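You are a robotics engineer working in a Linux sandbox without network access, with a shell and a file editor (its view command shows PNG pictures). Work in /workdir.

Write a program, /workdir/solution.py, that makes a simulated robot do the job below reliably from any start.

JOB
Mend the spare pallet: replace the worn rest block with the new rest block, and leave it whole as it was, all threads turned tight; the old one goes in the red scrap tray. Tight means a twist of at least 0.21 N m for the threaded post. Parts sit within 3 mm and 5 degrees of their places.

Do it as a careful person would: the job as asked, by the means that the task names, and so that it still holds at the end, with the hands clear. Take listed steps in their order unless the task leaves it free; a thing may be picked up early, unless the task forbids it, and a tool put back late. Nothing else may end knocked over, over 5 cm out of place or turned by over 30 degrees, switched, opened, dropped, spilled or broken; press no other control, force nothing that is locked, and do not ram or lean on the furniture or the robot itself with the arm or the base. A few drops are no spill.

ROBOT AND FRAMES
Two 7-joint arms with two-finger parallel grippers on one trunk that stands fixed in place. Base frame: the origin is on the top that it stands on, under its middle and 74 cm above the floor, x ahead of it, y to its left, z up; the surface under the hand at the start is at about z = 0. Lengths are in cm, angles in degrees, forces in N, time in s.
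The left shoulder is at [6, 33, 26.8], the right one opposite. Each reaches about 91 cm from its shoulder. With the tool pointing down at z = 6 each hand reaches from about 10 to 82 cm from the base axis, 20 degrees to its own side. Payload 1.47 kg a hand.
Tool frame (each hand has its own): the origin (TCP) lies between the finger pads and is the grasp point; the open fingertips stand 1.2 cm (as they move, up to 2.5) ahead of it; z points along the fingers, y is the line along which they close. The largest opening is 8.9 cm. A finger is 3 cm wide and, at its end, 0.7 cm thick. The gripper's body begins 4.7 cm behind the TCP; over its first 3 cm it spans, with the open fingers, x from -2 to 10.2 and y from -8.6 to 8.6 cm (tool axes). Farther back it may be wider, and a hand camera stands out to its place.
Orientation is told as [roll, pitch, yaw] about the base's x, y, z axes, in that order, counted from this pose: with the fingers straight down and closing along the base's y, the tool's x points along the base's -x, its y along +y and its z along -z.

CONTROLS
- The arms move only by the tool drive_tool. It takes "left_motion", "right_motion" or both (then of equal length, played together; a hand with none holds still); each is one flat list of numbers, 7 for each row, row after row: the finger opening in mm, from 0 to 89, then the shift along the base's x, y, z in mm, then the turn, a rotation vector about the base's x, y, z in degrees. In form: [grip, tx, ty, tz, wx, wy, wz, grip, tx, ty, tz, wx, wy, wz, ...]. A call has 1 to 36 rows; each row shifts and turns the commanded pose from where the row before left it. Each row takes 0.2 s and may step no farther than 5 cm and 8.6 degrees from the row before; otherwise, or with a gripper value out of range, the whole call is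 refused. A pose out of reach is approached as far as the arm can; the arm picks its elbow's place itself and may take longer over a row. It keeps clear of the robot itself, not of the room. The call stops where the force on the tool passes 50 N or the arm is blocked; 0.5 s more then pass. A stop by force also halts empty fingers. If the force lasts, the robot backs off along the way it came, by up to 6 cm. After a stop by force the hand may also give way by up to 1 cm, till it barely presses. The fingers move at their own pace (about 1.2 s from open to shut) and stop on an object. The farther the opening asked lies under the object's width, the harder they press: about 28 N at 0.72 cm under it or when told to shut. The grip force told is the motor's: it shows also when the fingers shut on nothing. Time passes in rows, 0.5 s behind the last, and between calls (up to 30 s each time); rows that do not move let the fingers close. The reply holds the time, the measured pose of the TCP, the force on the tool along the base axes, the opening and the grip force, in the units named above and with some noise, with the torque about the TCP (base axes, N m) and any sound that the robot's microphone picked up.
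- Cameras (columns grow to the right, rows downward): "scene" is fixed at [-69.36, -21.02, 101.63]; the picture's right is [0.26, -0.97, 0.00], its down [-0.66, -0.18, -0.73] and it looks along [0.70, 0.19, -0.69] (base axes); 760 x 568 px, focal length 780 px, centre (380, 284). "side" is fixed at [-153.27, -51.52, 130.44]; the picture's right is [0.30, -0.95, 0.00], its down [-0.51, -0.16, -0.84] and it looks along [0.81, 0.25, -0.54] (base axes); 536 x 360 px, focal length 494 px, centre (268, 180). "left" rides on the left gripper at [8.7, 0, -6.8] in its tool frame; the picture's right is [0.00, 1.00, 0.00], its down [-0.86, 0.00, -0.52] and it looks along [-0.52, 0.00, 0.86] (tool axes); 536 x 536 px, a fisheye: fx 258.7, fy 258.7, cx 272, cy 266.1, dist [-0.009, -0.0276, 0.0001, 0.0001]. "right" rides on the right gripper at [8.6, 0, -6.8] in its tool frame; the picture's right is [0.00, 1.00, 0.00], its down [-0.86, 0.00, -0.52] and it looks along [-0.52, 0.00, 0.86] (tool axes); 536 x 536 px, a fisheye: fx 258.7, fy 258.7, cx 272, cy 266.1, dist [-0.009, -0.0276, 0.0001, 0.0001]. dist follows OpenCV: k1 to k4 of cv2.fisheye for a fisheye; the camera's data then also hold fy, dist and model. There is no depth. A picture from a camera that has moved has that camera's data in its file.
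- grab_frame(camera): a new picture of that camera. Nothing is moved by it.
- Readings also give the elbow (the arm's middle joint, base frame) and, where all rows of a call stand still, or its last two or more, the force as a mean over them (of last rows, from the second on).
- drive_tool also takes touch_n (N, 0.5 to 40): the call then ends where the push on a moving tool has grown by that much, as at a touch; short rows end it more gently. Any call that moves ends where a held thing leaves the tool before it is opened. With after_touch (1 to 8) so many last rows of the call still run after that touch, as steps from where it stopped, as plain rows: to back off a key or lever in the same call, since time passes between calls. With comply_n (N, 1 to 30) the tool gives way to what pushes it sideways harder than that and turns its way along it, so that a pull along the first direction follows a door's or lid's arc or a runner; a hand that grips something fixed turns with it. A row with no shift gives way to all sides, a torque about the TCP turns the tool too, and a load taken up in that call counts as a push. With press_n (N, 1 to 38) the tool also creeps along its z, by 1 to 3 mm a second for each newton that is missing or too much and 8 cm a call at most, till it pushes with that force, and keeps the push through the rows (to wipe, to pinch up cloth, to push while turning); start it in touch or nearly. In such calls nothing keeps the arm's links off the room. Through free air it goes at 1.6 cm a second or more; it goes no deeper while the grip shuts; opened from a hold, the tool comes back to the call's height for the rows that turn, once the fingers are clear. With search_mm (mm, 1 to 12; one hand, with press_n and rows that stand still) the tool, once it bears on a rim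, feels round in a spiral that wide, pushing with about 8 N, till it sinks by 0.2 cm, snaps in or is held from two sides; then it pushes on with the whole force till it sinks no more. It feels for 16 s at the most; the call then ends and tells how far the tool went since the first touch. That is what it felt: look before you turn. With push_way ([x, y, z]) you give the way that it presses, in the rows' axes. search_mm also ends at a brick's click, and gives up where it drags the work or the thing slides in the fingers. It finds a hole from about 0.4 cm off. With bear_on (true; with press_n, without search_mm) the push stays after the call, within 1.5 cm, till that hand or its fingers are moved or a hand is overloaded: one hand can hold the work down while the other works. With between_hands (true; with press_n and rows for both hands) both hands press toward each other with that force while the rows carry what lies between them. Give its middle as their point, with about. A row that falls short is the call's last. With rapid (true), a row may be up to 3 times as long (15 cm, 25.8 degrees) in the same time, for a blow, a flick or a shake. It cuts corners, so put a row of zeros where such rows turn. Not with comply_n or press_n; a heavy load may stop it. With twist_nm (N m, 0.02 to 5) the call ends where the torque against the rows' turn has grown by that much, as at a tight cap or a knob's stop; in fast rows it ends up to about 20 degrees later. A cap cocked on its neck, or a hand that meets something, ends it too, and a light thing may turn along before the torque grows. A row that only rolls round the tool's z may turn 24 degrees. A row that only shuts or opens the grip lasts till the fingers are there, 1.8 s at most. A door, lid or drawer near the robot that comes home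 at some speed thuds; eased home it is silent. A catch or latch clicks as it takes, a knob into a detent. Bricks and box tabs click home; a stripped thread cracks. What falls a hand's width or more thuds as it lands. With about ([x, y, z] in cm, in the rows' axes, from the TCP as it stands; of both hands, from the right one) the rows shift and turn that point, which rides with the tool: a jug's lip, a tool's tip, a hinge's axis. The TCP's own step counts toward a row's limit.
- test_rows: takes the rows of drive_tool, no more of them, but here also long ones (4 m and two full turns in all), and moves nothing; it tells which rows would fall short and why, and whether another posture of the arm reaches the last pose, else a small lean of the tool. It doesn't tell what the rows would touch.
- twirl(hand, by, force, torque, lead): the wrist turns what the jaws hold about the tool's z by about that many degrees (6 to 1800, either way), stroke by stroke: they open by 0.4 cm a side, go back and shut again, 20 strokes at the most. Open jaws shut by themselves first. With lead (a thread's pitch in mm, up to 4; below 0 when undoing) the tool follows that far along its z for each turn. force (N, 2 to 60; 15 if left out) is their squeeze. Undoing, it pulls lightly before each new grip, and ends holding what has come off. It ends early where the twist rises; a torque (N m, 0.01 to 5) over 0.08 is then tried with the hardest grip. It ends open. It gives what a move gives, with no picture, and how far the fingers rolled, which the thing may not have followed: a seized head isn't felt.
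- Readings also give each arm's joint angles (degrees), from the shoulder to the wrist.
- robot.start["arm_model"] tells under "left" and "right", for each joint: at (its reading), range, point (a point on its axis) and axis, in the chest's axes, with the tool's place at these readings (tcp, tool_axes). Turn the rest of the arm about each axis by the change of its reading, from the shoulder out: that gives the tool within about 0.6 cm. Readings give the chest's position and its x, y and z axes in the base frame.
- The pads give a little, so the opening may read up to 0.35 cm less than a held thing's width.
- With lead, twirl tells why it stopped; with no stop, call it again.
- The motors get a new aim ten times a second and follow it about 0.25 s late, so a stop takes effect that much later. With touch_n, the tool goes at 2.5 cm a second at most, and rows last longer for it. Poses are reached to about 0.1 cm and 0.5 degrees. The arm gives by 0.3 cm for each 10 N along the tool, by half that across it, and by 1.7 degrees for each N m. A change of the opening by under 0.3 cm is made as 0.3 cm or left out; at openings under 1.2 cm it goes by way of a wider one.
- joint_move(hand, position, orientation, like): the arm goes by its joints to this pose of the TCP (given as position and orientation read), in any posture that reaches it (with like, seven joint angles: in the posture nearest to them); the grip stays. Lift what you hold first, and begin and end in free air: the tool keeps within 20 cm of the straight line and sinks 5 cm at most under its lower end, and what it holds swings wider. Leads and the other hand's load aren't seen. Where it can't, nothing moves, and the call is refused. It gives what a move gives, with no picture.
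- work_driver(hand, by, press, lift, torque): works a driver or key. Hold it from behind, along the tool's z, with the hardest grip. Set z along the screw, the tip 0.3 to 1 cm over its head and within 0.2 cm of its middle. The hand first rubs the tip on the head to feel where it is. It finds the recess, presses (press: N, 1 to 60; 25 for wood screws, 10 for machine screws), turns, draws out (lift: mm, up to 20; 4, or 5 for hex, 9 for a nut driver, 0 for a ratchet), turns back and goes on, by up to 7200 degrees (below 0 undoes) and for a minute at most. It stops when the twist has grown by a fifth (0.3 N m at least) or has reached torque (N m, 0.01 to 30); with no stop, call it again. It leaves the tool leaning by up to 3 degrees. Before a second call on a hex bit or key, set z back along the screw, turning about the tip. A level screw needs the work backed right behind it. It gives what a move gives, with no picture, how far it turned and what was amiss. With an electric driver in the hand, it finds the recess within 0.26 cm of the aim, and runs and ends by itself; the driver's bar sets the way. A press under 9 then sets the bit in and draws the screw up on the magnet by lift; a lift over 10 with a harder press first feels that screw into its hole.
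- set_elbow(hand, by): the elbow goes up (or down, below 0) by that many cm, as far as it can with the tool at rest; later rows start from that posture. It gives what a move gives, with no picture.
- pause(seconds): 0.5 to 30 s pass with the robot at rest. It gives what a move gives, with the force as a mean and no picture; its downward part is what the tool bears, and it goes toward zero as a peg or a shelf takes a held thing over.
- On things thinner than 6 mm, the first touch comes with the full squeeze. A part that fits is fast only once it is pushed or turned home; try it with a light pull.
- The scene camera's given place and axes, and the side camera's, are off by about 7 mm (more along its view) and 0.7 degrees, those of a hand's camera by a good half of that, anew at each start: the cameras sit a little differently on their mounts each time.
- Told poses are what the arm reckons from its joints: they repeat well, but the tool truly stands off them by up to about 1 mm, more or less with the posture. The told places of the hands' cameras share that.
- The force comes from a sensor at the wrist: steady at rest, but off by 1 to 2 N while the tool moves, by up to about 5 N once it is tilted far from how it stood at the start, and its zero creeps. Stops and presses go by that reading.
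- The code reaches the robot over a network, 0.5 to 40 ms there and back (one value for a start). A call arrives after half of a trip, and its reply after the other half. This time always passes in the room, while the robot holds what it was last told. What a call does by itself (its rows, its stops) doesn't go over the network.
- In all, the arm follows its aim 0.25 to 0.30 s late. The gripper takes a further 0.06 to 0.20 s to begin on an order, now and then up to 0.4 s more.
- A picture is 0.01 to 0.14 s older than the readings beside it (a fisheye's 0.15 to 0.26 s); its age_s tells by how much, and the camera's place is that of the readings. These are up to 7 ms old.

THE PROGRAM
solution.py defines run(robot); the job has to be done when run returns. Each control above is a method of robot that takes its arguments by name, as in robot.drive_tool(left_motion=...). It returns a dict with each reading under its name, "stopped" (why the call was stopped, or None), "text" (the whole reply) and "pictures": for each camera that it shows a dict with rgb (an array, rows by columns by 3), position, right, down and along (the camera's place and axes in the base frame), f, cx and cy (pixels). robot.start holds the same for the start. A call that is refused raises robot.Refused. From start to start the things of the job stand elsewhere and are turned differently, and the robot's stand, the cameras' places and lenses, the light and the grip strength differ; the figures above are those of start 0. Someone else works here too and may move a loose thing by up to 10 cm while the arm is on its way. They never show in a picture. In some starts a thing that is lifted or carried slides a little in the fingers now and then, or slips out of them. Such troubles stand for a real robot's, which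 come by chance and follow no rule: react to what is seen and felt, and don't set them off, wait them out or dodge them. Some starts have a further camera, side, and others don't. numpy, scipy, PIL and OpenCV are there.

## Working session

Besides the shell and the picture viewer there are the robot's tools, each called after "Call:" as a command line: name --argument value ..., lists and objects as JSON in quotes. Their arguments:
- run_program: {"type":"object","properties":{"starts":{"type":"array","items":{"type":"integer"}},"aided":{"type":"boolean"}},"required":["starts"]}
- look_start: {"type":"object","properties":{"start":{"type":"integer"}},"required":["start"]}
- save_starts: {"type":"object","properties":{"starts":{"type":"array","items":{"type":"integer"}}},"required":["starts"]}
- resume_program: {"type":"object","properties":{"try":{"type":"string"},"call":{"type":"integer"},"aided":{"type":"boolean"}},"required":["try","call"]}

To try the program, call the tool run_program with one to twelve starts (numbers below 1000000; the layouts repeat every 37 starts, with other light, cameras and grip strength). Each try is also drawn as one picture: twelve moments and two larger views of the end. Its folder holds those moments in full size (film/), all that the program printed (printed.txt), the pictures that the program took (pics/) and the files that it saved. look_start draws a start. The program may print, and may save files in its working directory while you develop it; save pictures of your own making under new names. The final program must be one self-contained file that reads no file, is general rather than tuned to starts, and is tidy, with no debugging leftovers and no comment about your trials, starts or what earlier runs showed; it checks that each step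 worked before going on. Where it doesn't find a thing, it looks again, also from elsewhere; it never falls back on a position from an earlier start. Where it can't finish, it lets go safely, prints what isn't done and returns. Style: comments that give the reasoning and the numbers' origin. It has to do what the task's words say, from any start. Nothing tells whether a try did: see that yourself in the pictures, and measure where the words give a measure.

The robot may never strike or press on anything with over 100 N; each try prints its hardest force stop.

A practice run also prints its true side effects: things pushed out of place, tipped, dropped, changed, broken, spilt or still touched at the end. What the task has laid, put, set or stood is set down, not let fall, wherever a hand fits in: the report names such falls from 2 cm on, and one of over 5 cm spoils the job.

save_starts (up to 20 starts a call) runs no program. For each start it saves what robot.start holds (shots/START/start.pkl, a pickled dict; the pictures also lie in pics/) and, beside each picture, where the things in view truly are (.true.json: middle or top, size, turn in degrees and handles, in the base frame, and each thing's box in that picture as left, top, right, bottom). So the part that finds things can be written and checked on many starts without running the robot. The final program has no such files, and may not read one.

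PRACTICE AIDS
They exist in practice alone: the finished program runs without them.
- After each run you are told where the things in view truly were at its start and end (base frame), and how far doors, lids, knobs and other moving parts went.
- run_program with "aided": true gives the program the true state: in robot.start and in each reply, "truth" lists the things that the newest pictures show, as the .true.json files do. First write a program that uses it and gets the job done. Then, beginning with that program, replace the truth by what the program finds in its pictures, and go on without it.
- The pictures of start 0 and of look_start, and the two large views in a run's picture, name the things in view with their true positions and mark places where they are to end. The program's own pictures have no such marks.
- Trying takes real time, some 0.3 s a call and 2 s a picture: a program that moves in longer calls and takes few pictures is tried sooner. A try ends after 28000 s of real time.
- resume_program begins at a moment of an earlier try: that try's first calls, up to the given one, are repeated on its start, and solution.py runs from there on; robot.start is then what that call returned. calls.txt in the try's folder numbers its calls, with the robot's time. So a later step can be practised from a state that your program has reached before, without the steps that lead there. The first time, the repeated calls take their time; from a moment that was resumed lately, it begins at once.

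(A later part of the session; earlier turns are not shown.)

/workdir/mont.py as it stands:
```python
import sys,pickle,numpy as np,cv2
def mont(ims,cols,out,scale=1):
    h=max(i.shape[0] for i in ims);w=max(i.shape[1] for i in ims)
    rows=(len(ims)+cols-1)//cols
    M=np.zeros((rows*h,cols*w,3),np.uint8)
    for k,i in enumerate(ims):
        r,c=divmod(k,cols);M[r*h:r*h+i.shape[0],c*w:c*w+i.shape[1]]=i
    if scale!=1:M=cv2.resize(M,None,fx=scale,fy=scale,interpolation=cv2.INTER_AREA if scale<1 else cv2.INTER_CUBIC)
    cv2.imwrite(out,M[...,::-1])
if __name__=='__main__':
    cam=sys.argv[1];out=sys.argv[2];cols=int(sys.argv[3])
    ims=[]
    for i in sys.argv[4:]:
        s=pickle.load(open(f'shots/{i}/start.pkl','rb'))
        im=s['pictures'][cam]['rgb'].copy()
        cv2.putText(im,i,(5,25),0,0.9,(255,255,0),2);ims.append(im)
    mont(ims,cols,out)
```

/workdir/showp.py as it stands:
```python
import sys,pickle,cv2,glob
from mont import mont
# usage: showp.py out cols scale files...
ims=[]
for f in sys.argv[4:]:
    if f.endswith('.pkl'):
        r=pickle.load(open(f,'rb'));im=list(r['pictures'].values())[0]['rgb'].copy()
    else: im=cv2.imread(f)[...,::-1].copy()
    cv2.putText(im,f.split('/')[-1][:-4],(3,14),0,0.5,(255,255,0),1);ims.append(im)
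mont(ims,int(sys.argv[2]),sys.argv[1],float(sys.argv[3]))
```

```bash
cd /workdir; d=$(ls -d runs/* | tail -1); echo $d; cut -c1-300 $d/printed.txt; python3 showp.py v/a.png 2 1 $d/s{0,1}.pkl
```

```text
runs/005_start2
go t 1.2 [38.01, 45.02, 31.99] [-0.1, 0.0, 0.0] F [-0.1, -0.1, 0.6] T [0.01, -0.02, 0.01] w 5.47 0.0 q [-45.6, -28.7, 19.4, 127.1, 9.4, 80.4, 150.0]  
go t 3.4 [29.99, -9.89, 34.04] [0.1, 0.1, 45.3] F [-0.3, 0.4, 0.1] T [-0.04, -0.02, 0.0] w 5.47 0.0 q [84.4, -33.7, -29.4, 124.4, -15.8, 86.0, -164.8]  
go t 5.4 [25.12, 2.97, 31.89] [-0.2, 0.0, 99.6] F [-0.3, -0.1, 0.2] T [0.02, -0.06, 0.0] w 5.47 0.0 q [158.8, -58.2, -59.1, 112.3, -48.4, 101.7, -175.1]  
R 0 (3.9, 13.3, -126.0) ['234: r1 shoulder) 0.1/121.0 OTHER', '54: r2 arm 1.9/0.0 OTHER']
R 1 (10.3, 16.8, 101.0) ['101: r2 shoulder) 5.8/0.0 lean', '-79: r2 arm 9.2/0.0 lean']
R 2 (1.7, 11.8, 100.0) ['100: r3 shoulder) 13.5/0.0 OTHER', '-80: r2 arm 11.8/0.0 OTHER']
R 3 (12.5, 11.2, 59.0) ['59: r3 shoulder) 10.1/0.0 OTHER', '239: r1 shoulder) 0.1/127.0 OTHER']
R 4 (9.6, 21.2, -133.0) ['227: r1 shoulder) 0.1/115.0 lean', '47: r2 shoulder) 10.1/0.0 lean']
R 6 (11.6, 20.7, 130.0) ['130: r1 shoulder) 0.2/18.0 lean', '-50: r2 arm 12.2/0.0 lean']
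R 9 (0.5, 16.1, -3.0) ['-3: r2 arm 7.4/0.0 OTHER', '177: r1 shoulder) 0.1/65.0 OTHER']
R 11 (13.5, 12.6, 92.0) ['92: r3 shoulder) 13.7/0.0 OTHER', '272: r1 shoulder) 0.1/160.0 OTHER']
R 12 (7.9, 19.1, -44.0) ['-44: r2 arm 13.5/0.0 lean', '136: r1 shoulder) 0.2/23.0 lean']
R 15 (11.0, 4.5, 48.0) ['48: OK', '228: r1 shoulder) 0.1/116.0 OTHER']
R 17 (7.9, 12.4, 85.0) ['85: r3 shoulder) 12.2/0.0 OTHER', '265: r1 shoulder) 0.1/152.0 OTHER']
R 18 (3.9, 10.9, -8.0) ['-8: OK', '172: r1 shoulder) 0.1/60.0 OTHER']
R 21 (1.6, 11.4, -48.0) ['-48: r3 body 3.0/0.0 OTHER', '132: r1 shoulder) 0.1/20.0 OTHER']
R 22 (9.0, 14.6, -37.0) ['-37: r2 arm 8.1/0.0 OTHER', '143: r1 shoulder) 0.1/31.0 OTHER']
R 23 (3.9, 17.4, 94.0) ['94: r2 arm 8.6/0.0 lean', '274: r1 shoulder) 0.1/161.0 lean']
R 25 (3.7, 14.0, 16.0) ['16: r2 arm 2.2/0.0 OTHER', '196: r1 shoulder) 0.1/84.0 OTHER']
R 26 (9.3, 9.4, 1.0) ['1: OK', '181: r1 shoulder) 0.1/69.0 OTHER']
R 29 (5.6, 14.9, -106.0) ['254: r1 shoulder) 0.1/142.0 OTHER', '74: r2 arm 4.5/0.0 OTHER']
R 31 (9.8, 9.7, 164.0) ['164: r1 shoulder) 0.1/52.0 OTHER', '-16: OK']
R 33 (5.1, 12.3, 163.0) ['163: r1 shoulder) 0.0/51.0 OTHER', '-17: OK']
R 34 (21.0, 2.9, -168.0) ['192: r1 shoulder) 0.1/79.0 OTHER', '12: OK']
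R 36 (11.0, 8.9, -113.0) ['247: r1 shoulder) 0.1/135.0 OTHER', '67: r3 shoulder) 6.0/0.0 OTHER']
19.191650867462158 right hand would fall short: row 3 (row 3: joint 1 at its end (1 is at the shoulder); short by 6.0 cm and 0.0 degrees; another posture of the arm reaches the last pose)
go t 8.5 [27.33, -10.03, 33.03] [0.2, -0.8, 80.4] F [-0.4, 0.5, -0.1] T [-0.06, -0.04, 0.0] w 5.47 0.1 q [133.6, -67.6, -44.6, 125.4, -43.2, 107.5, -164.0] STOP stopped in row 7 (right hand): the arm was blocked (forearm on something outside); the commanded pose is now the measured one
go t 10.9 [29.96, 19.91, 32.01] [0.2, -0.1, -60.1] F [0.1, -0.3, 0.0] T [0.03, 0.02, 0.0] w 5.47 0.0 q [-15.4, -48.9, 28.2, 135.5, 20.8, 89.7, 123.8]  
jm t 12.6 [22.01, 7.96, 27.94] [0.0, 0.0, -120.2] F [0.2, -0.1, 0.3] T [0.0, 0.04, 0.0] w 5.47 0.1 q [33.8, -38.2, 18.2, 140.0, 11.4, 77.1, 105.5]  
L 0 (3.9, 13.3, -126.0) ['-126: OK', '-306: OK']
L 1 (10.3, 16.8, 101.0) ['-259: OK', '-79: r3 body 15.5/0.0 lean']
L 2 (1.7, 11.8, 100.0) ['-260: OK', '-80: r3 body 4.0/0.0 OTHER']
L 3 (12.5, 11.2, 59.0) ['-301: OK', '-121: OK']
L 4 (9.6, 21.2, -133.0) ['-133: r2 body 1.2/0.0 lean', '-313: r3 body 11.1/0.0 lean']
L 6 (11.6, 20.7, 130.0) ['-230: r3 shoulder) 5.0/0.0 OTHER', '-50: r2 body 4.2/0.0 lean']
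L 9 (0.5, 16.1, -3.0) ['-3: r2 body 9.6/0.0 OTHER', '-183: OK']
L 11 (13.5, 12.6, 92.0) ['-268: OK', '-88: OK']
L 12 (7.9, 19.1, -44.0) ['-44: r2 body 5.9/0.0 OTHER', '-224: r3 shoulder) 4.2/0.0 OTHER']
L 15 (11.0, 4.5, 48.0) ['-312: OK', '-132: OK']
L 17 (7.9, 12.4, 85.0) ['-275: OK', '-95: OK']
L 18 (3.9, 10.9, -8.0) ['-8: r2 shoulder) 2.9/0.0 OTHER', '-188: OK']
L 21 (1.6, 11.4, -48.0) ['-48: r3 body 6.6/0.0 OTHER', '-228: OK']
L 22 (9.0, 14.6, -37.0) ['-37: r2 body 3.0/0.0 OTHER', '-217: OK']
L 23 (3.9, 17.4, 94.0) ['-266: r3 shoulder) 1.7/0.0 OTHER', '-86: r2 body 2.1/0.0 lean']
L 25 (3.7, 14.0, 16.0) ['-344: OK', '-164: OK']
L 26 (9.3, 9.4, 1.0) ['-359: OK', '-179: OK']
L 29 (5.6, 14.9, -106.0) ['-106: r3 shoulder) 4.2/0.0 OTHER', '-286: OK']
L 31 (9.8, 9.7, 164.0) ['-196: OK', '-16: r3 shoulder) 10.4/0.0 OTHER']
L 33 (5.1, 12.3, 163.0) ['-197: OK', '-17: r2 body 1.6/0.0 OTHER']
L 34 (21.0, 2.9, -168.0) ['-168: OK', '-348: OK']
L 36 (11.0, 8.9, -113.0) ['-113: OK', '-293: OK']
```

View /workdir/v/a.png

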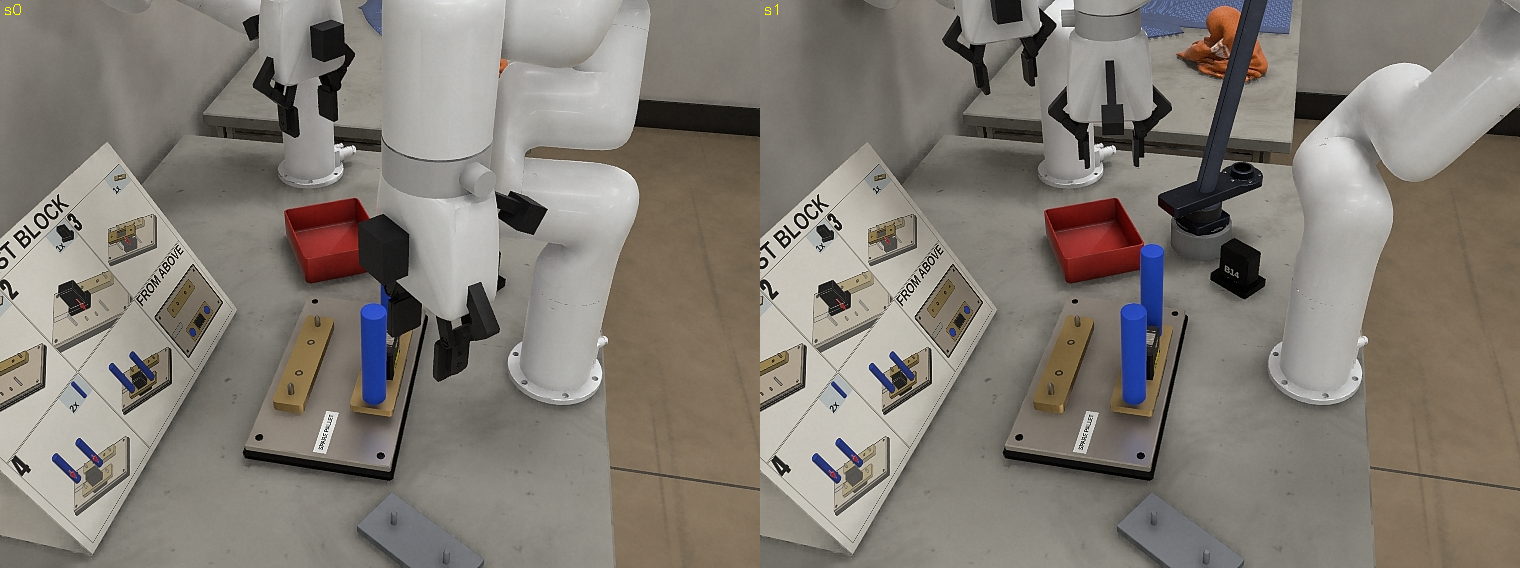

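```bash
cd /workdir; cat > lib1.py <<'E'
import numpy as np, pickle, time
from scipy.spatial.transform import Rotation as Rot
def Rof(o): return Rot.from_euler('xyz',o,degrees=True).as_matrix()
def Rz(a): return Rof([0,0,a])
def wrap(a): return (a+180)%360-180
class Arm:
    def __init__(s,robot,hand):
        s.r=robot;s.h=hand;s.last=robot.start if 'left_position' in robot.start else robot.pause(seconds=0.5)
        s.grip=s.last[hand+'_gripper_width']*10
        s.sh=np.array([6,33 if hand=='left' else -33.]);s.sync()
    def sync(s): s.cp=s.p;s.cR=s.R
    @property
    def p(s): return np.array(s.last[s.h+'_position'],float)
    @property
    def R(s): return Rof(s.last[s.h+'_orientation'])
    @property
    def yaw(s): return np.degrees(np.arctan2(s.cR[1,0],s.cR[0,0]))
    @property
    def F(s): return np.array(s.last.get(s.h+'_mean force',s.last[s.h+'_force']))
    def az(s,p): return np.degrees(np.arctan2(p[1]-s.sh[1],p[0]-s.sh[0]))
    def show(s,tag):
        l=s.last;h=s.h
        extra=[x for x in l['text'].split('\n') if not x.startswith(('right','chest','left','t:','stopped'))]
        print(tag,'t',l['t'],l[h+'_position'],l[h+'_orientation'],'F',s.F,'T',l[h+'_wrist_torque'],'w',l[h+'_gripper_width'],l[h+'_gripper_force'],'q',[round(v) for v in l[h+'_joint angles']],'STOP' if l['stopped'] else '',l['stopped'] or '',extra or '')
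    def play(s,poses,tag='',**k):
        for i in range(0,len(poses),36):
            rows=[]
            for p,R,g in poses[i:i+36]:
                rows+=[g,*((p-s.cp)*10),*Rot.from_matrix(R@s.cR.T).as_rotvec(degrees=True)];s.cp,s.cR,s.grip=np.array(p,float),R,g
            s.last=s.r.drive_tool(**{s.h+'_motion':[float(x) for x in rows]},**k)
            if s.last['stopped'] or 'press_n' in k or 'comply_n' in k: s.sync();break
        s.show(tag);return s.last
    def line(s,p,R=None,step=2.5,hold=0,tag='line',**k):
        p=np.array(p,float);R=s.cR if R is None else R;w=Rot.from_matrix(R@s.cR.T).as_rotvec()
        n=int(max(1,np.ceil(np.linalg.norm(p-s.cp)/step),np.ceil(np.degrees(np.linalg.norm(w))/8)))
        P=[(s.cp+(p-s.cp)*t,Rot.from_rotvec(w*t).as_matrix()@s.cR,s.grip) for t in np.arange(1,n+1)/n]
        return s.play(P+[P[-1]]*hold,tag,**k)
    def arc(s,p,yaw,hold=0,tag='arc'):
        def pol(p,yaw): a=s.az(p);return np.array([a,np.linalg.norm(p[:2]-s.sh),p[2],a+180+wrap(yaw-a-180)])
        p=np.array(p,float);A,B=pol(s.cp,s.yaw),pol(p,yaw);D=B-A
        n=int(max(1,np.ceil(abs(D[3])/8),np.ceil(np.linalg.norm([np.radians(D[0])*max(A[1],B[1]),D[1],D[2]])/3)))
        P=[]
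        for t in np.arange(1,n+1)/n:
            a,r,z,y=A+D*t;P.append((np.array([*(s.sh+r*np.array([np.cos(np.radians(a)),np.sin(np.radians(a))])),z]),Rz(y),s.grip))
        return s.play(P+[P[-1]]*hold,tag)
    def roll(s,by,tag='roll',rate=23.9,**k):
        n=int(np.ceil(abs(by)/rate));return s.play([(s.cp,Rz(by*i/n)@s.cR,s.grip) for i in range(1,n+1)],tag,**k)
    def setgrip(s,g,hold=0): return s.play([(s.cp,s.cR,g)]*(1+hold),'grip')
    def still(s,n=3,tag='still',**k): return s.play([(s.cp,s.cR,s.grip)]*n,tag,**k)
    def call(s,name,**k):
        s.last=getattr(s.r,name)(**k);s.sync();s.show(name);return s.last
    def look(s,name,cam=None):
        r=s.r.grab_frame(camera=cam or s.h);r['reading']=s.last
        pickle.dump(r,open(name+'.pkl','wb'))
        return r
    def truth(s,*names):
        print('   TRUTH',[(t['name'],t.get('centre'),t['yaw'],t.get('tilt')) for t in s.last.get('truth',[]) if t['name'] in names])
def D(a): return np.array([np.cos(np.radians(a)),np.sin(np.radians(a)),0])
Z=np.array([0,0,1.])
E
cat > probe.py <<'E'
def unscrew(a,p):
    y0=a.az(p)+180
    a.grip=45;a.arc([*p[:2],26],y0-135);a.line([*p[:2],17.0])
    for k in range(9):
        a.setgrip(20,2);a.roll(270);a.still()
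        if k>=4:
            z=a.cp[2];r=a.line(a.cp+Z*0.6,touch_n=5,step=0.2,tag='pull')
            if not r['stopped']: break
            a.line([*p[:2],z])
        a.setgrip(40);a.roll(-270);a.line(a.cp+Z*0.09)
    a.line(a.cp+Z*4);a.roll(-135)
def run(robot):
    a=Arm(robot,'left')
    C=np.array([27.0,22.45,0]);ex=D(-135)
    S=np.array([37.3,44.5,0]);es=D(-76)
    a.arc([34,30,30],-170);a.call('set_elbow',hand='left',by=20)
    k=0
    for p,y in (((28,24,27),-135),((28,20,26),135),((30,24,24),-180),((26,20,24),90),((30,24,28),-80)):
        a.arc(p,y,hold=2);a.look('c%d'%k);k+=1
    for j,sg in enumerate((-1,1)):
        unscrew(a,C+ex*6*sg)
        a.line([*a.cp[:2],33]);peg=S+es*3.5*sg
        a.arc([*peg[:2],30],a.az(peg)+180);a.line([*peg[:2],17],hold=2);a.look('peg%d'%j)
        a.line([*peg[:2],13.0],touch_n=5,step=0.3);a.still()
        if a.p[2]>14.2: a.still(5,press_n=8,search_mm=4)
        a.setgrip(45);a.line([*peg[:2],22],hold=2);a.look('pegb%d'%j);a.line([*peg[:2],28]);a.truth('threaded post','post stand')
    a.grip=70;a.arc([*C[:2],26],-135);a.line([*C[:2],13],hold=2);a.look('k0')
    a.line([*C[:2],9],hold=2);a.look('k1')
    a.line([*C[:2],5.7],touch_n=5,hold=2);a.look('k2')
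    a.setgrip(45,2);a.look('k3')
    a.line([*C[:2],13],touch_n=12,step=0.5);a.still();a.look('k4');a.truth('keeper plate','worn rest block')
E
cat lib1.py probe.py > solution.py
```

```text
(no output)
```

Call:
run_program --starts '[2]' --aided true

```text
start 2: the program ran to its end; ended at 211 s after 124 calls; force stops 0; side effects: none; picture: runs/006_start2/film.png
truly, at the start (base frame, cm): new rest block middle [1.7, 11.8, 3.3], turned 100.0 degrees; keeper plate middle [27.0, 22.5, 4.1], turned -135.0 degrees; threaded post middle [31.3, 26.7, 11.5], turned -135.0 degrees; threaded post middle [22.8, 18.2, 11.5], turned -135.0 degrees; worn rest block middle [27.0, 22.5, 5.7], turned -135.0 degrees; red scrap tray top [16.0, -8.1, 0.4], turned -106.0 degrees; post stand middle [37.3, 44.5, 1.5], turned -166.0 degrees; spare pallet middle [30.7, 18.8, 3.0], turned -135.0 degrees
truly, at the end (base frame, cm): new rest block middle [1.7, 11.8, 3.3], turned 100.0 degrees; keeper plate middle [27.0, 22.5, 4.1], turned -135.0 degrees; threaded post middle [31.3, 26.7, 12.0], turned 37.0 degrees; threaded post middle [38.0, 41.0, 8.1], turned -32.0 degrees; worn rest block middle [27.0, 22.5, 5.7], turned -135.0 degrees; red scrap tray top [16.0, -8.1, 0.4], turned -106.0 degrees; spare pallet middle [30.7, 18.8, 3.0], turned -135.0 degrees; post stand middle [37.2, 44.5, 1.5], turned -166.0 degrees; scrap tray middle [16.0, -8.1, 2.5], turned -106.0 degrees; leaflet middle [58.0, 4.4, 13.3], turned -137.0 degrees
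, 0.01] w 2.92 25.4 q [9, -31, -18, 132, -9, 78, 9]   
line t 191.6 [38.14, 41.12, 16.97] [-0.1, 0.0, -166.0] F [ 0.43 -0.15 -0.87] T [0.01, -0.01, 0.01] w 2.92 25.5 q [8, -24, -21, 149, -11, 54, 9]   
line t 194.6 [38.19, 41.06, 13.97] [-0.1, 0.0, -166.0] F [-0.2 -0.3  0.6] T [0.05, -0.03, 0.01] w 2.92 24.9 q [8, -21, -22, 152, -10, 48, 8] STOP stopped in row 12 (left hand): the force on the tool changed by as much as was asked; the commanded pose now lies on the row's line, as far along as the tool got 
still t 195.8 [38.19, 41.06, 13.97] [-0.1, 0.0, -166.0] F [-0.15 -0.38  0.53] T [0.06, -0.03, 0.01] w 2.92 25.3 q [8, -21, -22, 152, -10, 48, 8]   
grip t 196.9 [38.19, 41.06, 13.97] [-0.1, 0.0, -166.0] F [-0.13 -0.37  0.28] T [0.07, -0.03, 0.01] w 4.44 0.0 q [8, -21, -22, 152, -10, 48, 8]   
line t 198.7 [38.12, 41.08, 22.06] [0.0, 0.0, -166.0] F [-0.02 -0.1   0.57] T [0.01, 0.04, 0.01] w 4.44 0.0 q [7, -28, -19, 144, -10, 64, 9]   
line t 199.8 [38.11, 41.09, 28.0] [-0.1, 0.1, -166.0] F [0.  0.1 0.3] T [-0.01, 0.0, 0.0] w 4.44 0.1 q [7, -30, -17, 135, -9, 74, 8]   
   TRUTH [('threaded post', [31.3, 26.7, 12.0], 40.0, 0), ('threaded post', [38.0, 41.0, 8.1], -32.0, 0), ('post stand', [37.2, 44.5, 1.5], -166.0, 0)]
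arc t 202.2 [26.91, 22.5, 25.99] [-0.3, 0.3, -134.9] F [-0.3  0.1  0.5] T [0.0, -0.04, 0.0] w 6.97 0.1 q [11, -52, 11, 151, 8, 80, 62]   
line t 204.3 [26.92, 22.43, 13.01] [0.0, 0.2, -135.0] F [ 0.21 -0.41  0.23] T [0.03, -0.02, 0.01] w 6.97 0.1 q [13, -45, 16, 170, 13, 55, 62]   
line t 205.7 [27.26, 22.42, 9.59] [0.6, 1.1, -134.8] F [ 1.55  3.55 10.41] T [0.18, -0.36, 0.07] w 6.97 0.2 q [13, -39, 18, 173, 15, 44, 62]   
line t 206.6 [27.3, 22.41, 9.6] [0.8, 1.3, -134.7] F [-0.6  0.9  1.9] T [-0.02, -0.13, 0.05] w 6.97 0.0 q [13, -39, 18, 173, 15, 44, 62] STOP stopped in row 1 (left hand): the force on the tool changed by as much as was asked; the commanded pose now lies on the row's line, as far along as the tool got 
grip t 208.3 [27.3, 22.41, 9.61] [0.8, 1.3, -134.7] F [-0.42  0.37  0.89] T [-0.01, -0.07, 0.0] w 4.44 0.0 q [13, -39, 18, 173, 15, 44, 62]   
line t 210.3 [27.03, 22.47, 13.05] [0.9, 1.3, -134.7] F [0.1 0.  0.6] T [0.0, 0.02, -0.01] w 4.44 0.1 q [13, -46, 16, 170, 14, 54, 62]   
still t 211.5 [27.02, 22.46, 13.02] [0.8, 1.3, -134.7] F [0.1  0.05 0.64] T [0.0, 0.01, -0.01] w 4.44 0.0 q [13, -46, 16, 170, 14, 54, 62]   
   TRUTH [('keeper plate', [27.0, 22.5, 4.1], -135.0, 0), ('worn rest block', [27.0, 22.5, 5.7], -135.0, 0)]
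```

```bash
cd /workdir; d=$(ls -d runs/* | tail -1); echo $d; cut -c1-330 $d/printed.txt | sed 's/, / /g'
```

```text
runs/006_start2
arc t 5.0 [34.04 29.98 30.09] [0.0 0.1 -170.2] F [-0.2  0.2  0.4] T [-0.03 -0.03 0.01] w 8.88 0.1 q [5 -39 1 139 0 80 16]   
set_elbow t 5.8 [34.04 29.98 30.09] [0.0 0.1 -170.0] F [-0.2  0.2  0.4] T [-0.02 -0.02 0.0] w 8.88 0.2 q [5 -39 1 139 0 80 16]   
arc t 7.8 [27.94 24.07 26.93] [0.0 0.1 -135.1] F [-0.32  0.04  0.36] T [-0.05 -0.03 0.01] w 8.88 0.1 q [1 -52 15 149 12 82 54]   
arc t 11.1 [28.01 20.02 25.99] [-0.1 -0.1 135.1] F [ 0.05 -0.05  0.28] T [0.0 0.03 0.0] w 8.88 0.1 q [28 -45 2 149 2 77 -16]   
arc t 13.3 [29.95 24.0 24.03] [0.1 -0.4 179.9] F [ 0.05 -0.01  0.54] T [0.04 -0.01 0.0] w 8.88 0.0 q [13 -45 6 152 5 74 16]   
arc t 16.7 [25.94 20.03 23.97] [0.1 -0.4 89.8] F [-0.05 -0.39  0.61] T [0.07 0.0 0.01] w 8.88 0.0 q [41 -50 -6 154 -5 76 -52]   
arc t 22.4 [29.91 24.03 28.13] [0.1 -0.1 -80.0] F [-0.01  0.29  0.26] T [-0.05 -0.02 0.0] w 8.88 0.1 q [-16 -52 25 144 20 84 98]   
arc t 29.4 [31.2 26.62 26.2] [0.0 0.0 30.8] F [-0.2 -0.2  0.6] T [0.04 -0.03 0.0] w 4.53 0.0 q [50 -50 -26 147 -20 81 -113]   
line t 30.7 [31.14 26.71 17.18] [0.1 0.1 31.0] F [-0.1  0.1  0.4] T [-0.02 -0.02 0.01] w 4.53 0.0 q [49 -48 -33 160 -26 66 -112]   
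grip t 32.5 [31.16 26.68 17.18] [0.0 0.1 31.0] F [-0.09 -0.52  0.55] T [0.02 -0.04 0.01] w 2.97 23.7 q [49 -48 -33 160 -26 65 -112]   
roll t 35.4 [31.21 26.8 17.27] [0.2 -0.1 -58.3] F [-2.6  4.2  4.8] T [0.02 -0.03 -0.02] w 2.97 24.5 q [-11 -44 24 160 18 62 120]   
still t 36.6 [31.22 26.8 17.27] [0.2 0.0 -58.3] F [-2.87  4.28  4.98] T [0.04 -0.02 -0.01] w 2.97 24.5 q [-11 -44 24 160 18 63 120]   
grip t 38.1 [31.21 26.81 17.26] [0.1 0.0 -58.1] F [ 0.03 -0.16  0.41] T [0.03 -0.01 0.0] w 3.96 0.0 q [-11 -44 24 160 18 63 120]   
roll t 41.1 [31.14 26.65 17.14] [-0.2 -0.3 31.0] F [0.  0.  0.4] T [0.0 0.0 0.0] w 3.96 0.1 q [48 -48 -32 160 -26 65 -113]   
line t 41.8 [31.17 26.73 17.24] [-0.1 -0.3 31.3] F [-0.2 -0.2  0.5] T [0.03 -0.04 0.0] w 3.96 0.1 q [48 -48 -32 160 -26 65 -112]   
grip t 43.6 [31.19 26.71 17.24] [-0.1 -0.3 31.3] F [ 0.25 -0.79  0.49] T [0.03 -0.01 0.01] w 2.97 24.5 q [48 -48 -32 160 -26 65 -112]   
roll t 46.5 [31.24 26.73 17.34] [0.1 -0.1 -58.5] F [-0.5  3.6  4.1] T [0.01 -0.08 -0.03] w 2.97 24.8 q [-12 -44 24 160 19 63 119]   
still t 47.7 [31.24 26.73 17.34] [0.1 -0.1 -58.4] F [-0.49  3.63  3.96] T [0.01 -0.05 -0.01] w 2.97 24.7 q [-12 -44 24 160 19 63 119]   
grip t 49.2 [31.24 26.75 17.33] [0.0 -0.2 -58.4] F [-0.5   0.29  0.55] T [-0.01 -0.07 0.0] w 3.96 0.2 q [-12 -44 24 160 19 63 119]   
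roll t 52.2 [31.22 26.71 17.25] [-0.3 0.0 30.9] F [-0.2 -0.1  0.3] T [0.02 -0.04 0.0] w 3.96 0.1 q [47 -47 -31 160 -25 65 -114]   
line t 52.9 [31.18 26.72 17.36] [-0.2 0.0 31.2] F [-0.3 -0.2  0.3] T [0.03 -0.05 0.0] w 3.96 0.1 q [47 -47 -31 160 -25 65 -113]   
grip t 54.7 [31.19 26.71 17.36] [-0.2 0.0 31.2] F [-0.14 -0.4   0.5 ] T [0.02 -0.05 0.0] w 2.97 24.9 q [47 -47 -31 160 -25 65 -113]   
roll t 57.6 [31.23 26.76 17.45] [0.0 -0.1 -58.6] F [0.4 2.  4.1] T [0.12 0.03 -0.03] w 2.97 24.7 q [-12 -45 25 160 20 63 118]   
still t 58.8 [31.23 26.76 17.45] [0.0 -0.1 -58.5] F [0.15 2.34 4.37] T [0.1 0.03 -0.03] w 2.97 24.9 q [-12 -45 25 160 20 63 118]   
grip t 60.4 [31.22 26.77 17.44] [0.0 -0.1 -58.3] F [ 0.07 -0.49  0.47] T [0.1 0.0 0.0] w 3.96 0.1 q [-12 -45 25 160 20 63 118]   
roll t 63.3 [31.21 26.62 17.35] [-0.1 0.0 30.9] F [-0.3 -0.2  0.1] T [0.04 -0.05 0.0] w 3.96 0.1 q [47 -47 -31 160 -24 65 -114]   
line t 64.0 [31.14 26.69 17.46] [0.0 -0.1 31.3] F [-0.1  0.3  0.2] T [-0.05 -0.02 0.0] w 3.96 0.0 q [46 -47 -30 160 -24 65 -114]   
grip t 65.6 [31.15 26.67 17.46] [-0.1 -0.1 31.3] F [ 0.32 -0.4   0.27] T [-0.07 -0.01 0.0] w 2.97 24.7 q [46 -47 -30 160 -24 65 -114]   
roll t 68.5 [31.22 26.78 17.54] [0.1 0.0 -58.6] F [-2.   4.6  5. ] T [0.0 0.01 -0.01] w 2.97 24.3 q [-13 -45 26 160 20 64 118]   
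still t 69.7 [31.22 26.78 17.54] [0.1 0.1 -58.6] F [-2.18  3.98  4.85] T [0.02 0.05 -0.01] w 2.97 25.0 q [-13 -45 26 160 20 64 118]   
grip t 71.2 [31.21 26.79 17.54] [0.1 0.0 -58.3] F [-0.06  0.25  0.45] T [-0.04 -0.01 0.0] w 3.96 0.0 q [-13 -45 26 160 20 64 118]   
roll t 74.2 [31.23 26.63 17.5] [-0.2 -0.1 30.8] F [-0.2  0.   0.2] T [-0.01 -0.03 0.01] w 3.96 0.1 q [46 -47 -30 160 -24 65 -114]   
line t 75.0 [31.23 26.64 17.5] [-0.1 -0.1 31.1] F [-0.2  0.   0.1] T [0.0 -0.03 0.0] w 3.96 0.1 q [46 -47 -30 160 -24 65 -114]   
grip t 76.5 [31.22 26.68 17.59] [0.0 -0.1 31.1] F [-0.97  1.13  0.89] T [0.06 -0.02 0.01] w 2.97 25.1 q [46 -47 -30 159 -24 65 -114]   
roll t 79.4 [31.24 26.75 17.69] [0.1 -0.2 -58.8] F [0.5 3.  5.2] T [0.06 0.0 -0.03] w 2.97 25.4 q [-14 -46 26 160 21 64 117]   
still t 80.6 [31.24 26.75 17.69] [0.1 -0.2 -58.6] F [0.   3.46 6.94] T [0.03 0.03 -0.02] w 2.97 25.1 q [-14 -46 26 160 21 64 117]   
pull t 81.8 [31.24 26.75 17.69] [0.1 -0.2 -58.3] F [1.8 2.5 2.2] T [0.04 -0.1 -0.03] w 2.97 25.7 q [-14 -46 26 160 21 64 118] STOP stopped in row 4 (left hand): the force on the tool changed by as much as was asked; the commanded pose now lies on the row's line as far along as the tool got 
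line t 82.5 [31.24 26.75 17.69] [0.1 -0.2 -58.4] F [-0.8  3.7  8.7] T [0.03 0.07 0.02] w 2.97 24.9 q [-14 -46 26 160 21 64 117]   
grip t 83.9 [31.23 26.76 17.68] [0.1 -0.2 -58.2] F [-0.01 -0.09  1.12] T [0.05 -0.01 0.0] w 3.96 0.0 q [-14 -46 26 160 21 64 118]   
roll t 86.9 [31.21 26.62 17.39] [-0.1 0.1 30.8] F [-0.5  0.3  0.1] T [-0.03 -0.08 0.0] w 3.96 0.1 q [46 -46 -30 160 -23 65 -115]   
line t 87.6 [31.19 26.63 17.47] [0.0 0.1 31.1] F [-0.5  0.1  0.3] T [-0.02 -0.07 0.0] w 3.96 0.1 q [46 -46 -30 160 -23 65 -114]   
grip t 89.2 [31.17 26.67 17.48] [0.1 0.1 31.1] F [-1.23  1.36  0.81] T [0.08 -0.04 0.01] w 2.97 25.1 q [46 -46 -30 160 -23 65 -114]   
roll t 92.1 [31.22 26.67 17.52] [0.2 -0.3 -58.4] F [0.7 1.3 3.9] T [0.08 -0.21 -0.01] w 2.97 24.8 q [-14 -46 27 160 21 64 117]   
still t 93.2 [31.21 26.68 17.52] [0.1 -0.3 -58.3] F [1.   1.03 3.63] T [0.08 -0.24 0.0] w 2.97 24.7 q [-14 -46 27 160 21 64 117]   
pull t 94.6 [31.22 26.68 17.95] [0.0 -0.2 -58.7] F [ 1.1  0.5 -1.3] T [0.03 -0.16 0.0] w 2.97 25.2 q [-14 -46 26 159 21 65 117]   
line t 95.7 [31.21 26.63 22.2] [-0.1 -0.3 -58.8] F [-0.1 -0.5  2.6] T [0.04 -0.06 0.01] w 2.0 0.5 q [-15 -48 24 154 18 73 117] STOP stopped in row 2 (left hand): the held thing left the tool; the commanded pose is now the measured one 
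roll t 97.5 [31.2 26.66 22.19] [-0.1 -0.3 166.1] F [-0.1  0.2  0.2] T [-0.03 -0.02 0.01] w 1.96 0.1 q [18 -43 -3 154 -2 70 2]   
line t 99.0 [31.19 26.66 32.97] [-0.1 -0.3 166.3] F [-0.6 -0.2  0.3] T [0.03 -0.07 0.01] w 1.96 0.1 q [18 -43 -2 136 -2 87 2]   
arc t 101.4 [36.45 47.99 30.07] [0.0 0.2 -153.9] F [-0.3  0.5  0.5] T [-0.07 -0.04 0.0] w 1.96 0.0 q [-1 -30 -20 131 -10 77 10]   
line t 103.5 [36.46 47.87 17.02] [-0.2 0.2 -153.9] F [0.21 0.28 0.17] T [-0.09 0.0 0.01] w 1.96 0.1 q [-2 -23 -23 148 -11 54 9]   
line t 106.9 [36.46 47.91 12.94] [-0.2 0.2 -153.9] F [-0.3  0.4  0.5] T [-0.05 -0.05 0.01] w 1.96 0.0 q [-2 -18 -25 152 -11 46 8]   
still t 108.0 [36.46 47.91 12.96] [-0.2 0.2 -153.9] F [-0.32  0.35  0.52] T [-0.05 -0.04 0.01] w 1.96 0.1 q [-2 -18 -25 152 -11 46 8]   
grip t 109.2 [36.46 47.91 12.95] [-0.2 0.2 -153.9] F [-0.31  0.36  0.51] T [-0.05 -0.04 0.01] w 4.49 0.0 q [-2 -18 -25 152 -11 46 8]   
line t 110.9 [36.43 47.91 21.94] [-0.1 0.2 -153.9] F [-0.22  0.21  0.69] T [-0.06 0.02 0.0] w 4.49 0.1 q [-1 -28 -23 142 -12 63 10]   
line t 112.1 [36.43 47.89 27.95] [-0.2 0.3 -153.9] F [-0.5  0.4  0.2] T [-0.05 -0.07 0.0] w 4.49 0.1 q [-1 -30 -21 134 -11 74 10]   
   TRUTH [('threaded post' [31.3 26.7 12.0] 40.0 0) ('threaded post' [22.8 18.2 11.5] -135.0 0) ('post stand' [37.3 44.5 1.5] -166.0 0)]
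arc t 117.8 [22.78 18.21 25.83] [-0.3 -0.1 3.5] F [-0.6  0.1  0.3] T [-0.01 -0.09 0.01] w 4.49 0.2 q [66 -56 -17 152 -14 83 -118]   
line t 119.2 [22.75 18.17 16.81] [-0.2 0.1 3.7] F [-0.1  0.3  0.2] T [-0.04 0.0 0.01] w 4.49 0.0 q [64 -54 -22 166 -19 67 -118]   
grip t 120.7 [22.75 18.23 16.94] [-0.1 0.1 3.7] F [-0.12  1.79  0.7 ] T [0.03 0.0 0.01] w 2.92 25.0 q [64 -54 -21 166 -19 68 -118]   
roll t 123.7 [22.77 18.23 17.0] [0.0 0.0 -86.0] F [-2.4  1.8  3.9] T [-0.02 0.03 -0.03] w 2.92 24.7 q [2 -62 36 164 33 75 105]   
still t 124.8 [22.78 18.23 17.0] [0.0 0.0 -86.0] F [-2.07  1.59  4.09] T [-0.02 0.0 -0.02] w 2.92 24.6 q [2 -62 36 164 33 75 105]   
grip t 126.2 [22.77 18.24 17.0] [0.0 0.0 -85.8] F [-0.54  0.    0.66] T [0.02 -0.05 0.0] w 3.96 0.1 q [2 -62 36 164 33 75 106]   
roll t 129.1 [22.76 18.2 16.87] [-0.2 0.0 3.1] F [-0.3  0.2  0.4] T [-0.02 -0.04 0.01] w 3.96 0.1 q [64 -54 -22 166 -19 67 -119]   
line t 129.9 [22.77 18.21 16.97] [-0.1 0.0 3.5] F [-0.3 -0.2  0.4] T [0.03 -0.05 0.01] w 3.96 0.1 q [64 -54 -21 166 -18 68 -119]   
grip t 131.4 [22.77 18.23 16.98] [-0.1 0.0 3.5] F [-0.24  0.94  0.82] T [0.06 -0.03 0.01] w 2.92 25.1 q [63 -54 -21 166 -18 68 -119]   
roll t 134.4 [22.77 18.21 17.08] [0.0 -0.2 -85.9] F [-1.4  1.1  4.1] T [0.01 0.04 -0.03] w 2.92 25.3 q [2 -62 36 164 33 75 105]   
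still t 135.5 [22.77 18.21 17.08] [0.0 -0.2 -85.8] F [-1.53  1.12  4.01] T [0.03 0.04 -0.03] w 2.92 25.4 q [2 -62 36 164 33 75 105]   
grip t 137.1 [22.77 18.22 17.07] [0.0 -0.2 -85.6] F [-0.06 -0.18  0.6 ] T [0.04 0.04 0.0] w 3.96 0.0 q [2 -62 36 164 33 75 106]   
roll t 140.1 [22.77 18.12 16.95] [-0.3 0.0 3.5] F [ 0.  -0.6  0.3] T [0.08 -0.02 0.0] w 3.96 0.0 q [64 -54 -22 166 -19 67 -118]   
line t 140.8 [22.77 18.15 17.04] [-0.3 0.0 3.5] F [-0.5 -0.5  0.2] T [0.08 -0.06 0.0] w 3.96 0.0 q [64 -54 -21 166 -19 68 -118]   
grip t 142.3 [22.76 18.24 17.02] [-0.1 0.0 3.6] F [-0.22  0.52  0.62] T [0.07 -0.01 0.0] w 2.92 24.7 q [64 -54 -21 166 -19 68 -118]   
roll t 145.3 [22.74 18.22 17.13] [0.0 -0.1 -86.1] F [-1.1  1.1  3.3] T [0.03 0.04 -0.03] w 2.92 25.2 q [2 -62 36 164 33 75 105]   
still t 146.4 [22.74 18.22 17.13] [0.0 -0.1 -86.0] F [-1.23  0.83  3.21] T [0.03 0.03 -0.02] w 2.92 24.5 q [2 -62 36 164 33 75 105]   
grip t 147.6 [22.77 18.22 17.01] [0.0 -0.1 -86.5] F [-0.21 -0.18  1.05] T [0.06 0.03 0.01] w 3.96 0.1 q [2 -62 36 164 33 75 105]   
roll t 150.5 [22.77 18.19 17.1] [-0.3 0.1 3.4] F [-0.1  0.   0.5] T [0.0 -0.01 0.01] w 3.96 0.1 q [64 -54 -22 166 -18 68 -119]   
line t 151.3 [22.77 18.2 17.09] [-0.2 0.1 3.7] F [-0.1  0.   0.3] T [0.0 0.0 0.0] w 3.96 0.0 q [64 -54 -21 166 -18 68 -118]   
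grip t 153.0 [22.79 18.22 17.2] [-0.1 0.1 3.7] F [-0.1   1.54  0.98] T [0.01 0.0 0.01] w 2.92 24.9 q [64 -54 -21 166 -18 68 -118]   
roll t 156.0 [22.79 18.19 17.28] [0.0 0.0 -86.1] F [-2.7  1.1  4.2] T [-0.01 0.12 -0.02] w 2.92 25.4 q [2 -62 36 164 33 76 105]   
still t 157.1 [22.79 18.19 17.28] [0.0 0.0 -86.0] F [-2.39  1.19  4.59] T [0.0 0.03 -0.01] w 2.92 25.0 q [2 -62 36 164 33 76 105]   
grip t 158.7 [22.79 18.19 17.27] [0.0 0.0 -86.0] F [-0.4  -0.2   0.59] T [0.05 -0.03 0.0] w 3.96 0.1 q [2 -62 36 164 33 76 105]   
roll t 161.8 [22.78 18.15 17.13] [0.0 -0.1 3.4] F [-0.2 -0.3  0.6] T [0.05 -0.03 0.01] w 3.96 0.0 q [64 -54 -21 166 -19 68 -118]   
line t 162.6 [22.77 18.14 17.23] [0.0 -0.1 3.5] F [-0.4 -0.1  0.3] T [0.02 -0.05 0.01] w 3.96 0.1 q [64 -54 -21 165 -18 68 -118]   
grip t 164.1 [22.75 18.21 17.24] [0.1 -0.1 3.5] F [-0.22  2.31  1.19] T [0.06 0.0 0.01] w 2.92 25.3 q [64 -54 -21 165 -19 68 -118]   
roll t 167.1 [22.79 18.21 17.35] [0.0 0.0 -86.0] F [-2.5  0.8  3.4] T [-0.04 -0.14 -0.03] w 2.92 25.7 q [1 -62 36 164 33 76 105]   
still t 168.2 [22.79 18.21 17.35] [0.0 0.0 -86.0] F [-2.88  1.    4.08] T [0.04 0.01 0.01] w 2.92 25.2 q [1 -62 36 164 33 76 105]   
pull t 169.5 [22.78 18.21 17.35] [0.1 0.0 -86.4] F [-0.4 -0.6 -0.2] T [0.04 -0.03 0.03] w 2.92 25.5 q [2 -62 36 164 32 76 105] STOP stopped in row 4 (left hand): the force on the tool changed by as much as was asked; the commanded pose now lies on the row's line as far along as the tool got 
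line t 170.2 [22.78 18.21 17.35] [0.1 0.0 -86.5] F [ 0.  -0.7  0. ] T [0.03 -0.03 0.03] w 2.92 25.1 q [2 -62 36 164 32 76 105]   
grip t 171.4 [22.78 18.21 17.34] [0.1 0.0 -86.5] F [-0.09 -0.3   0.08] T [0.03 -0.01 0.0] w 3.96 0.0 q [2 -62 36 164 32 76 105]   
roll t 174.3 [22.77 18.2 17.39] [-0.2 0.2 3.2] F [-0.2 -0.4  0.4] T [0.06 -0.02 0.01] w 3.96 0.1 q [64 -55 -22 165 -19 69 -119]   
line t 175.1 [22.78 18.21 17.49] [-0.1 0.2 3.5] F [-0.4 -0.5  0.4] T [0.08 -0.04 0.01] w 3.96 0.1 q [64 -55 -22 165 -18 69 -118]   
grip t 176.8 [22.78 18.22 17.5] [0.0 0.2 3.5] F [-0.41 -0.21  0.67] T [0.09 -0.05 0.01] w 2.92 24.8 q [64 -55 -22 165 -18 69 -118]   
roll t 179.8 [22.83 18.13 17.54] [-0.2 -0.1 -86.0] F [-0.7  0.4  4.6] T [0.03 0.1 -0.02] w 2.92 25.4 q [1 -62 36 163 32 76 105]   
still t 180.9 [22.8 18.16 17.54] [-0.1 -0.2 -85.9] F [-0.51  0.23  4.36] T [-0.05 -0.01 0.0] w 2.92 25.1 q [1 -62 36 164 32 76 105]   
pull t 182.3 [22.77 18.22 18.02] [-0.2 -0.1 -86.4] F [-0.4 -0.2 -1. ] T [0.03 -0.06 0.01] w 2.92 25.3 q [1 -62 35 163 32 77 105]   
line t 183.2 [22.75 18.23 22.02] [-0.2 -0.1 -86.4] F [ 0.1 -0.2 -0.8] T [0.02 0.0 0.0] w 2.92 25.6 q [0 -63 31 157 28 83 105]   
roll t 185.0 [22.77 18.19 22.0] [0.0 0.2 138.4] F [-0.2  0.3 -0.7] T [-0.03 -0.04 0.0] w 2.92 24.8 q [36 -54 4 159 4 74 -4]   
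line t 186.5 [22.71 18.17 32.97] [0.0 0.1 138.6] F [-0.2 -0.3 -0.8] T [0.05 -0.04 0.0] w 2.92 24.8 q [35 -51 4 140 3 91 -4]   
arc t 189.5 [38.19 41.09 30.03] [0.0 0.0 -165.9] F [-0.4 -0.5 -0.6] T [0.07 -0.06 0.01] w 2.92 25.4 q [9 -31 -18 132 -9 78 9]   
line t 191.6 [38.14 41.12 16.97] [-0.1 0.0 -166.0] F [ 0.43 -0.15 -0.87] T [0.01 -0.01 0.01] w 2.92 25.5 q [8 -24 -21 149 -11 54 9]   
line t 194.6 [38.19 41.06 13.97] [-0.1 0.0 -166.0] F [-0.2 -0.3  0.6] T [0.05 -0.03 0.01] w 2.92 24.9 q [8 -21 -22 152 -10 48 8] STOP stopped in row 12 (left hand): the force on the tool changed by as much as was asked; the commanded pose now lies on the row's line as far along as the tool got 
still t 195.8 [38.19 41.06 13.97] [-0.1 0.0 -166.0] F [-0.15 -0.38  0.53] T [0.06 -0.03 0.01] w 2.92 25.3 q [8 -21 -22 152 -10 48 8]   
grip t 196.9 [38.19 41.06 13.97] [-0.1 0.0 -166.0] F [-0.13 -0.37  0.28] T [0.07 -0.03 0.01] w 4.44 0.0 q [8 -21 -22 152 -10 48 8]   
line t 198.7 [38.12 41.08 22.06] [0.0 0.0 -166.0] F [-0.02 -0.1   0.57] T [0.01 0.04 0.01] w 4.44 0.0 q [7 -28 -19 144 -10 64 9]   
line t 199.8 [38.11 41.09 28.0] [-0.1 0.1 -166.0] F [0.  0.1 0.3] T [-0.01 0.0 0.0] w 4.44 0.1 q [7 -30 -17 135 -9 74 8]   
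   TRUTH [('threaded post' [31.3 26.7 12.0] 40.0 0) ('threaded post' [38.0 41.0 8.1] -32.0 0) ('post stand' [37.2 44.5 1.5] -166.0 0)]
arc t 202.2 [26.91 22.5 25.99] [-0.3 0.3 -134.9] F [-0.3  0.1  0.5] T [0.0 -0.04 0.0] w 6.97 0.1 q [11 -52 11 151 8 80 62]   
line t 204.3 [26.92 22.43 13.01] [0.0 0.2 -135.0] F [ 0.21 -0.41  0.23] T [0.03 -0.02 0.01] w 6.97 0.1 q [13 -45 16 170 13 55 62]   
line t 205.7 [27.26 22.42 9.59] [0.6 1.1 -134.8] F [ 1.55  3.55 10.41] T [0.18 -0.36 0.07] w 6.97 0.2 q [13 -39 18 173 15 44 62]   
line t 206.6 [27.3 22.41 9.6] [0.8 1.3 -134.7] F [-0.6  0.9  1.9] T [-0.02 -0.13 0.05] w 6.97 0.0 q [13 -39 18 173 15 44 62] STOP stopped in row 1 (left hand): the force on the tool changed by as much as was asked; the commanded pose now lies on the row's line as far along as the tool got 
grip t 208.3 [27.3 22.41 9.61] [0.8 1.3 -134.7] F [-0.42  0.37  0.89] T [-0.01 -0.07 0.0] w 4.44 0.0 q [13 -39 18 173 15 44 62]   
line t 210.3 [27.03 22.47 13.05] [0.9 1.3 -134.7] F [0.1 0.  0.6] T [0.0 0.02 -0.01] w 4.44 0.1 q [13 -46 16 170 14 54 62]   
still t 211.5 [27.02 22.46 13.02] [0.8 1.3 -134.7] F [0.1  0.05 0.64] T [0.0 0.01 -0.01] w 4.44 0.0 q [13 -46 16 170 14 54 62]   
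   TRUTH [('keeper plate' [27.0 22.5 4.1] -135.0 0) ('worn rest block' [27.0 22.5 5.7] -135.0 0)]
```

```bash
cd /workdir; cat > probe.py <<'E'
def run(robot):
    a=Arm(robot,'left')
    C=np.array([27.0,22.45,0]);ex=D(-135)
    S=np.array([37.25,44.5,0]);es=D(-76)
    a.grip=45;a.line([*C[:2],27],Rz(-135))
    p=C-ex*6;a.arc([*p[:2],26],180);a.line([*p[:2],17.5]);a.setgrip(20,2)
    a.line(a.cp+Z*2,step=0.3,touch_n=10);a.still();a.line([*a.cp[:2],30]);a.truth('threaded post')
    peg=S-es*3.5
    a.arc([*peg[:2],30],a.az(peg)+180+45);a.line([*peg[:2],17],hold=2)
    a.line([*peg[:2],13.0],touch_n=5,step=0.3);a.setgrip(45);a.line([*peg[:2],26]);a.truth('threaded post','post stand')
    a.grip=70;a.arc([*C[:2],26],-135);a.line([*C[:2],13],hold=2);a.look('k0')
    a.line([*C[:2],9],hold=2);a.look('k1')
    a.line([*C[:2],5.7],touch_n=5,hold=2);a.look('k2')
    a.setgrip(45,2);a.look('k3')
    a.line([*C[:2],13],touch_n=12,step=0.5);a.still();a.look('k4');a.truth('keeper plate','worn rest block')
    K=np.array([45,25,0.])
    a.line([*C[:2],16]);a.line([*K[:2],16],hold=2);a.look('k5');a.line([*K[:2],5]);a.line([*K[:2],0],touch_n=4,step=0.3);a.setgrip(70);a.truth('keeper plate')
    a.line([*K[:2],10],hold=2);a.look('k6')
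    a.line([*(K[:2]+ex[:2]*7),10],hold=2);a.look('k7')
    a.line([*C[:2],14],hold=2);a.look('w0');a.look('w0s','scene')
    a.grip=60;a.line([*C[:2],7.5],hold=2,touch_n=5);a.look('w1');a.setgrip(20,2);a.look('w2')
    a.line([*C[:2],10],touch_n=15,step=0.3);a.line([*C[:2],16]);a.still();a.look('w3');a.look('w3s','scene');a.truth('worn rest block')
    T=np.array([16,-8.1,0]);a.arc([*T[:2],18],-106+180,hold=2);a.look('w4');a.line([*T[:2],9]);a.line([*T[:2],4],touch_n=4,step=0.3);a.setgrip(55);a.line([*T[:2],20]);a.truth('worn rest block','scrap tray')
    a.grip=89;a.arc([*C[:2],18],-135);a.line([*C[:2],7],hold=2);a.look('e0');a.look('e0s','scene')
    a.line([*C[:2],14]);a.arc([*(C[:2]+[-2,2]),12],135,hold=2);a.line([*a.cp[:2],7],hold=2);a.look('e1');a.line([*C[:2],14])
E
cat lib1.py probe.py > solution.py
```

```text
(no output)
```

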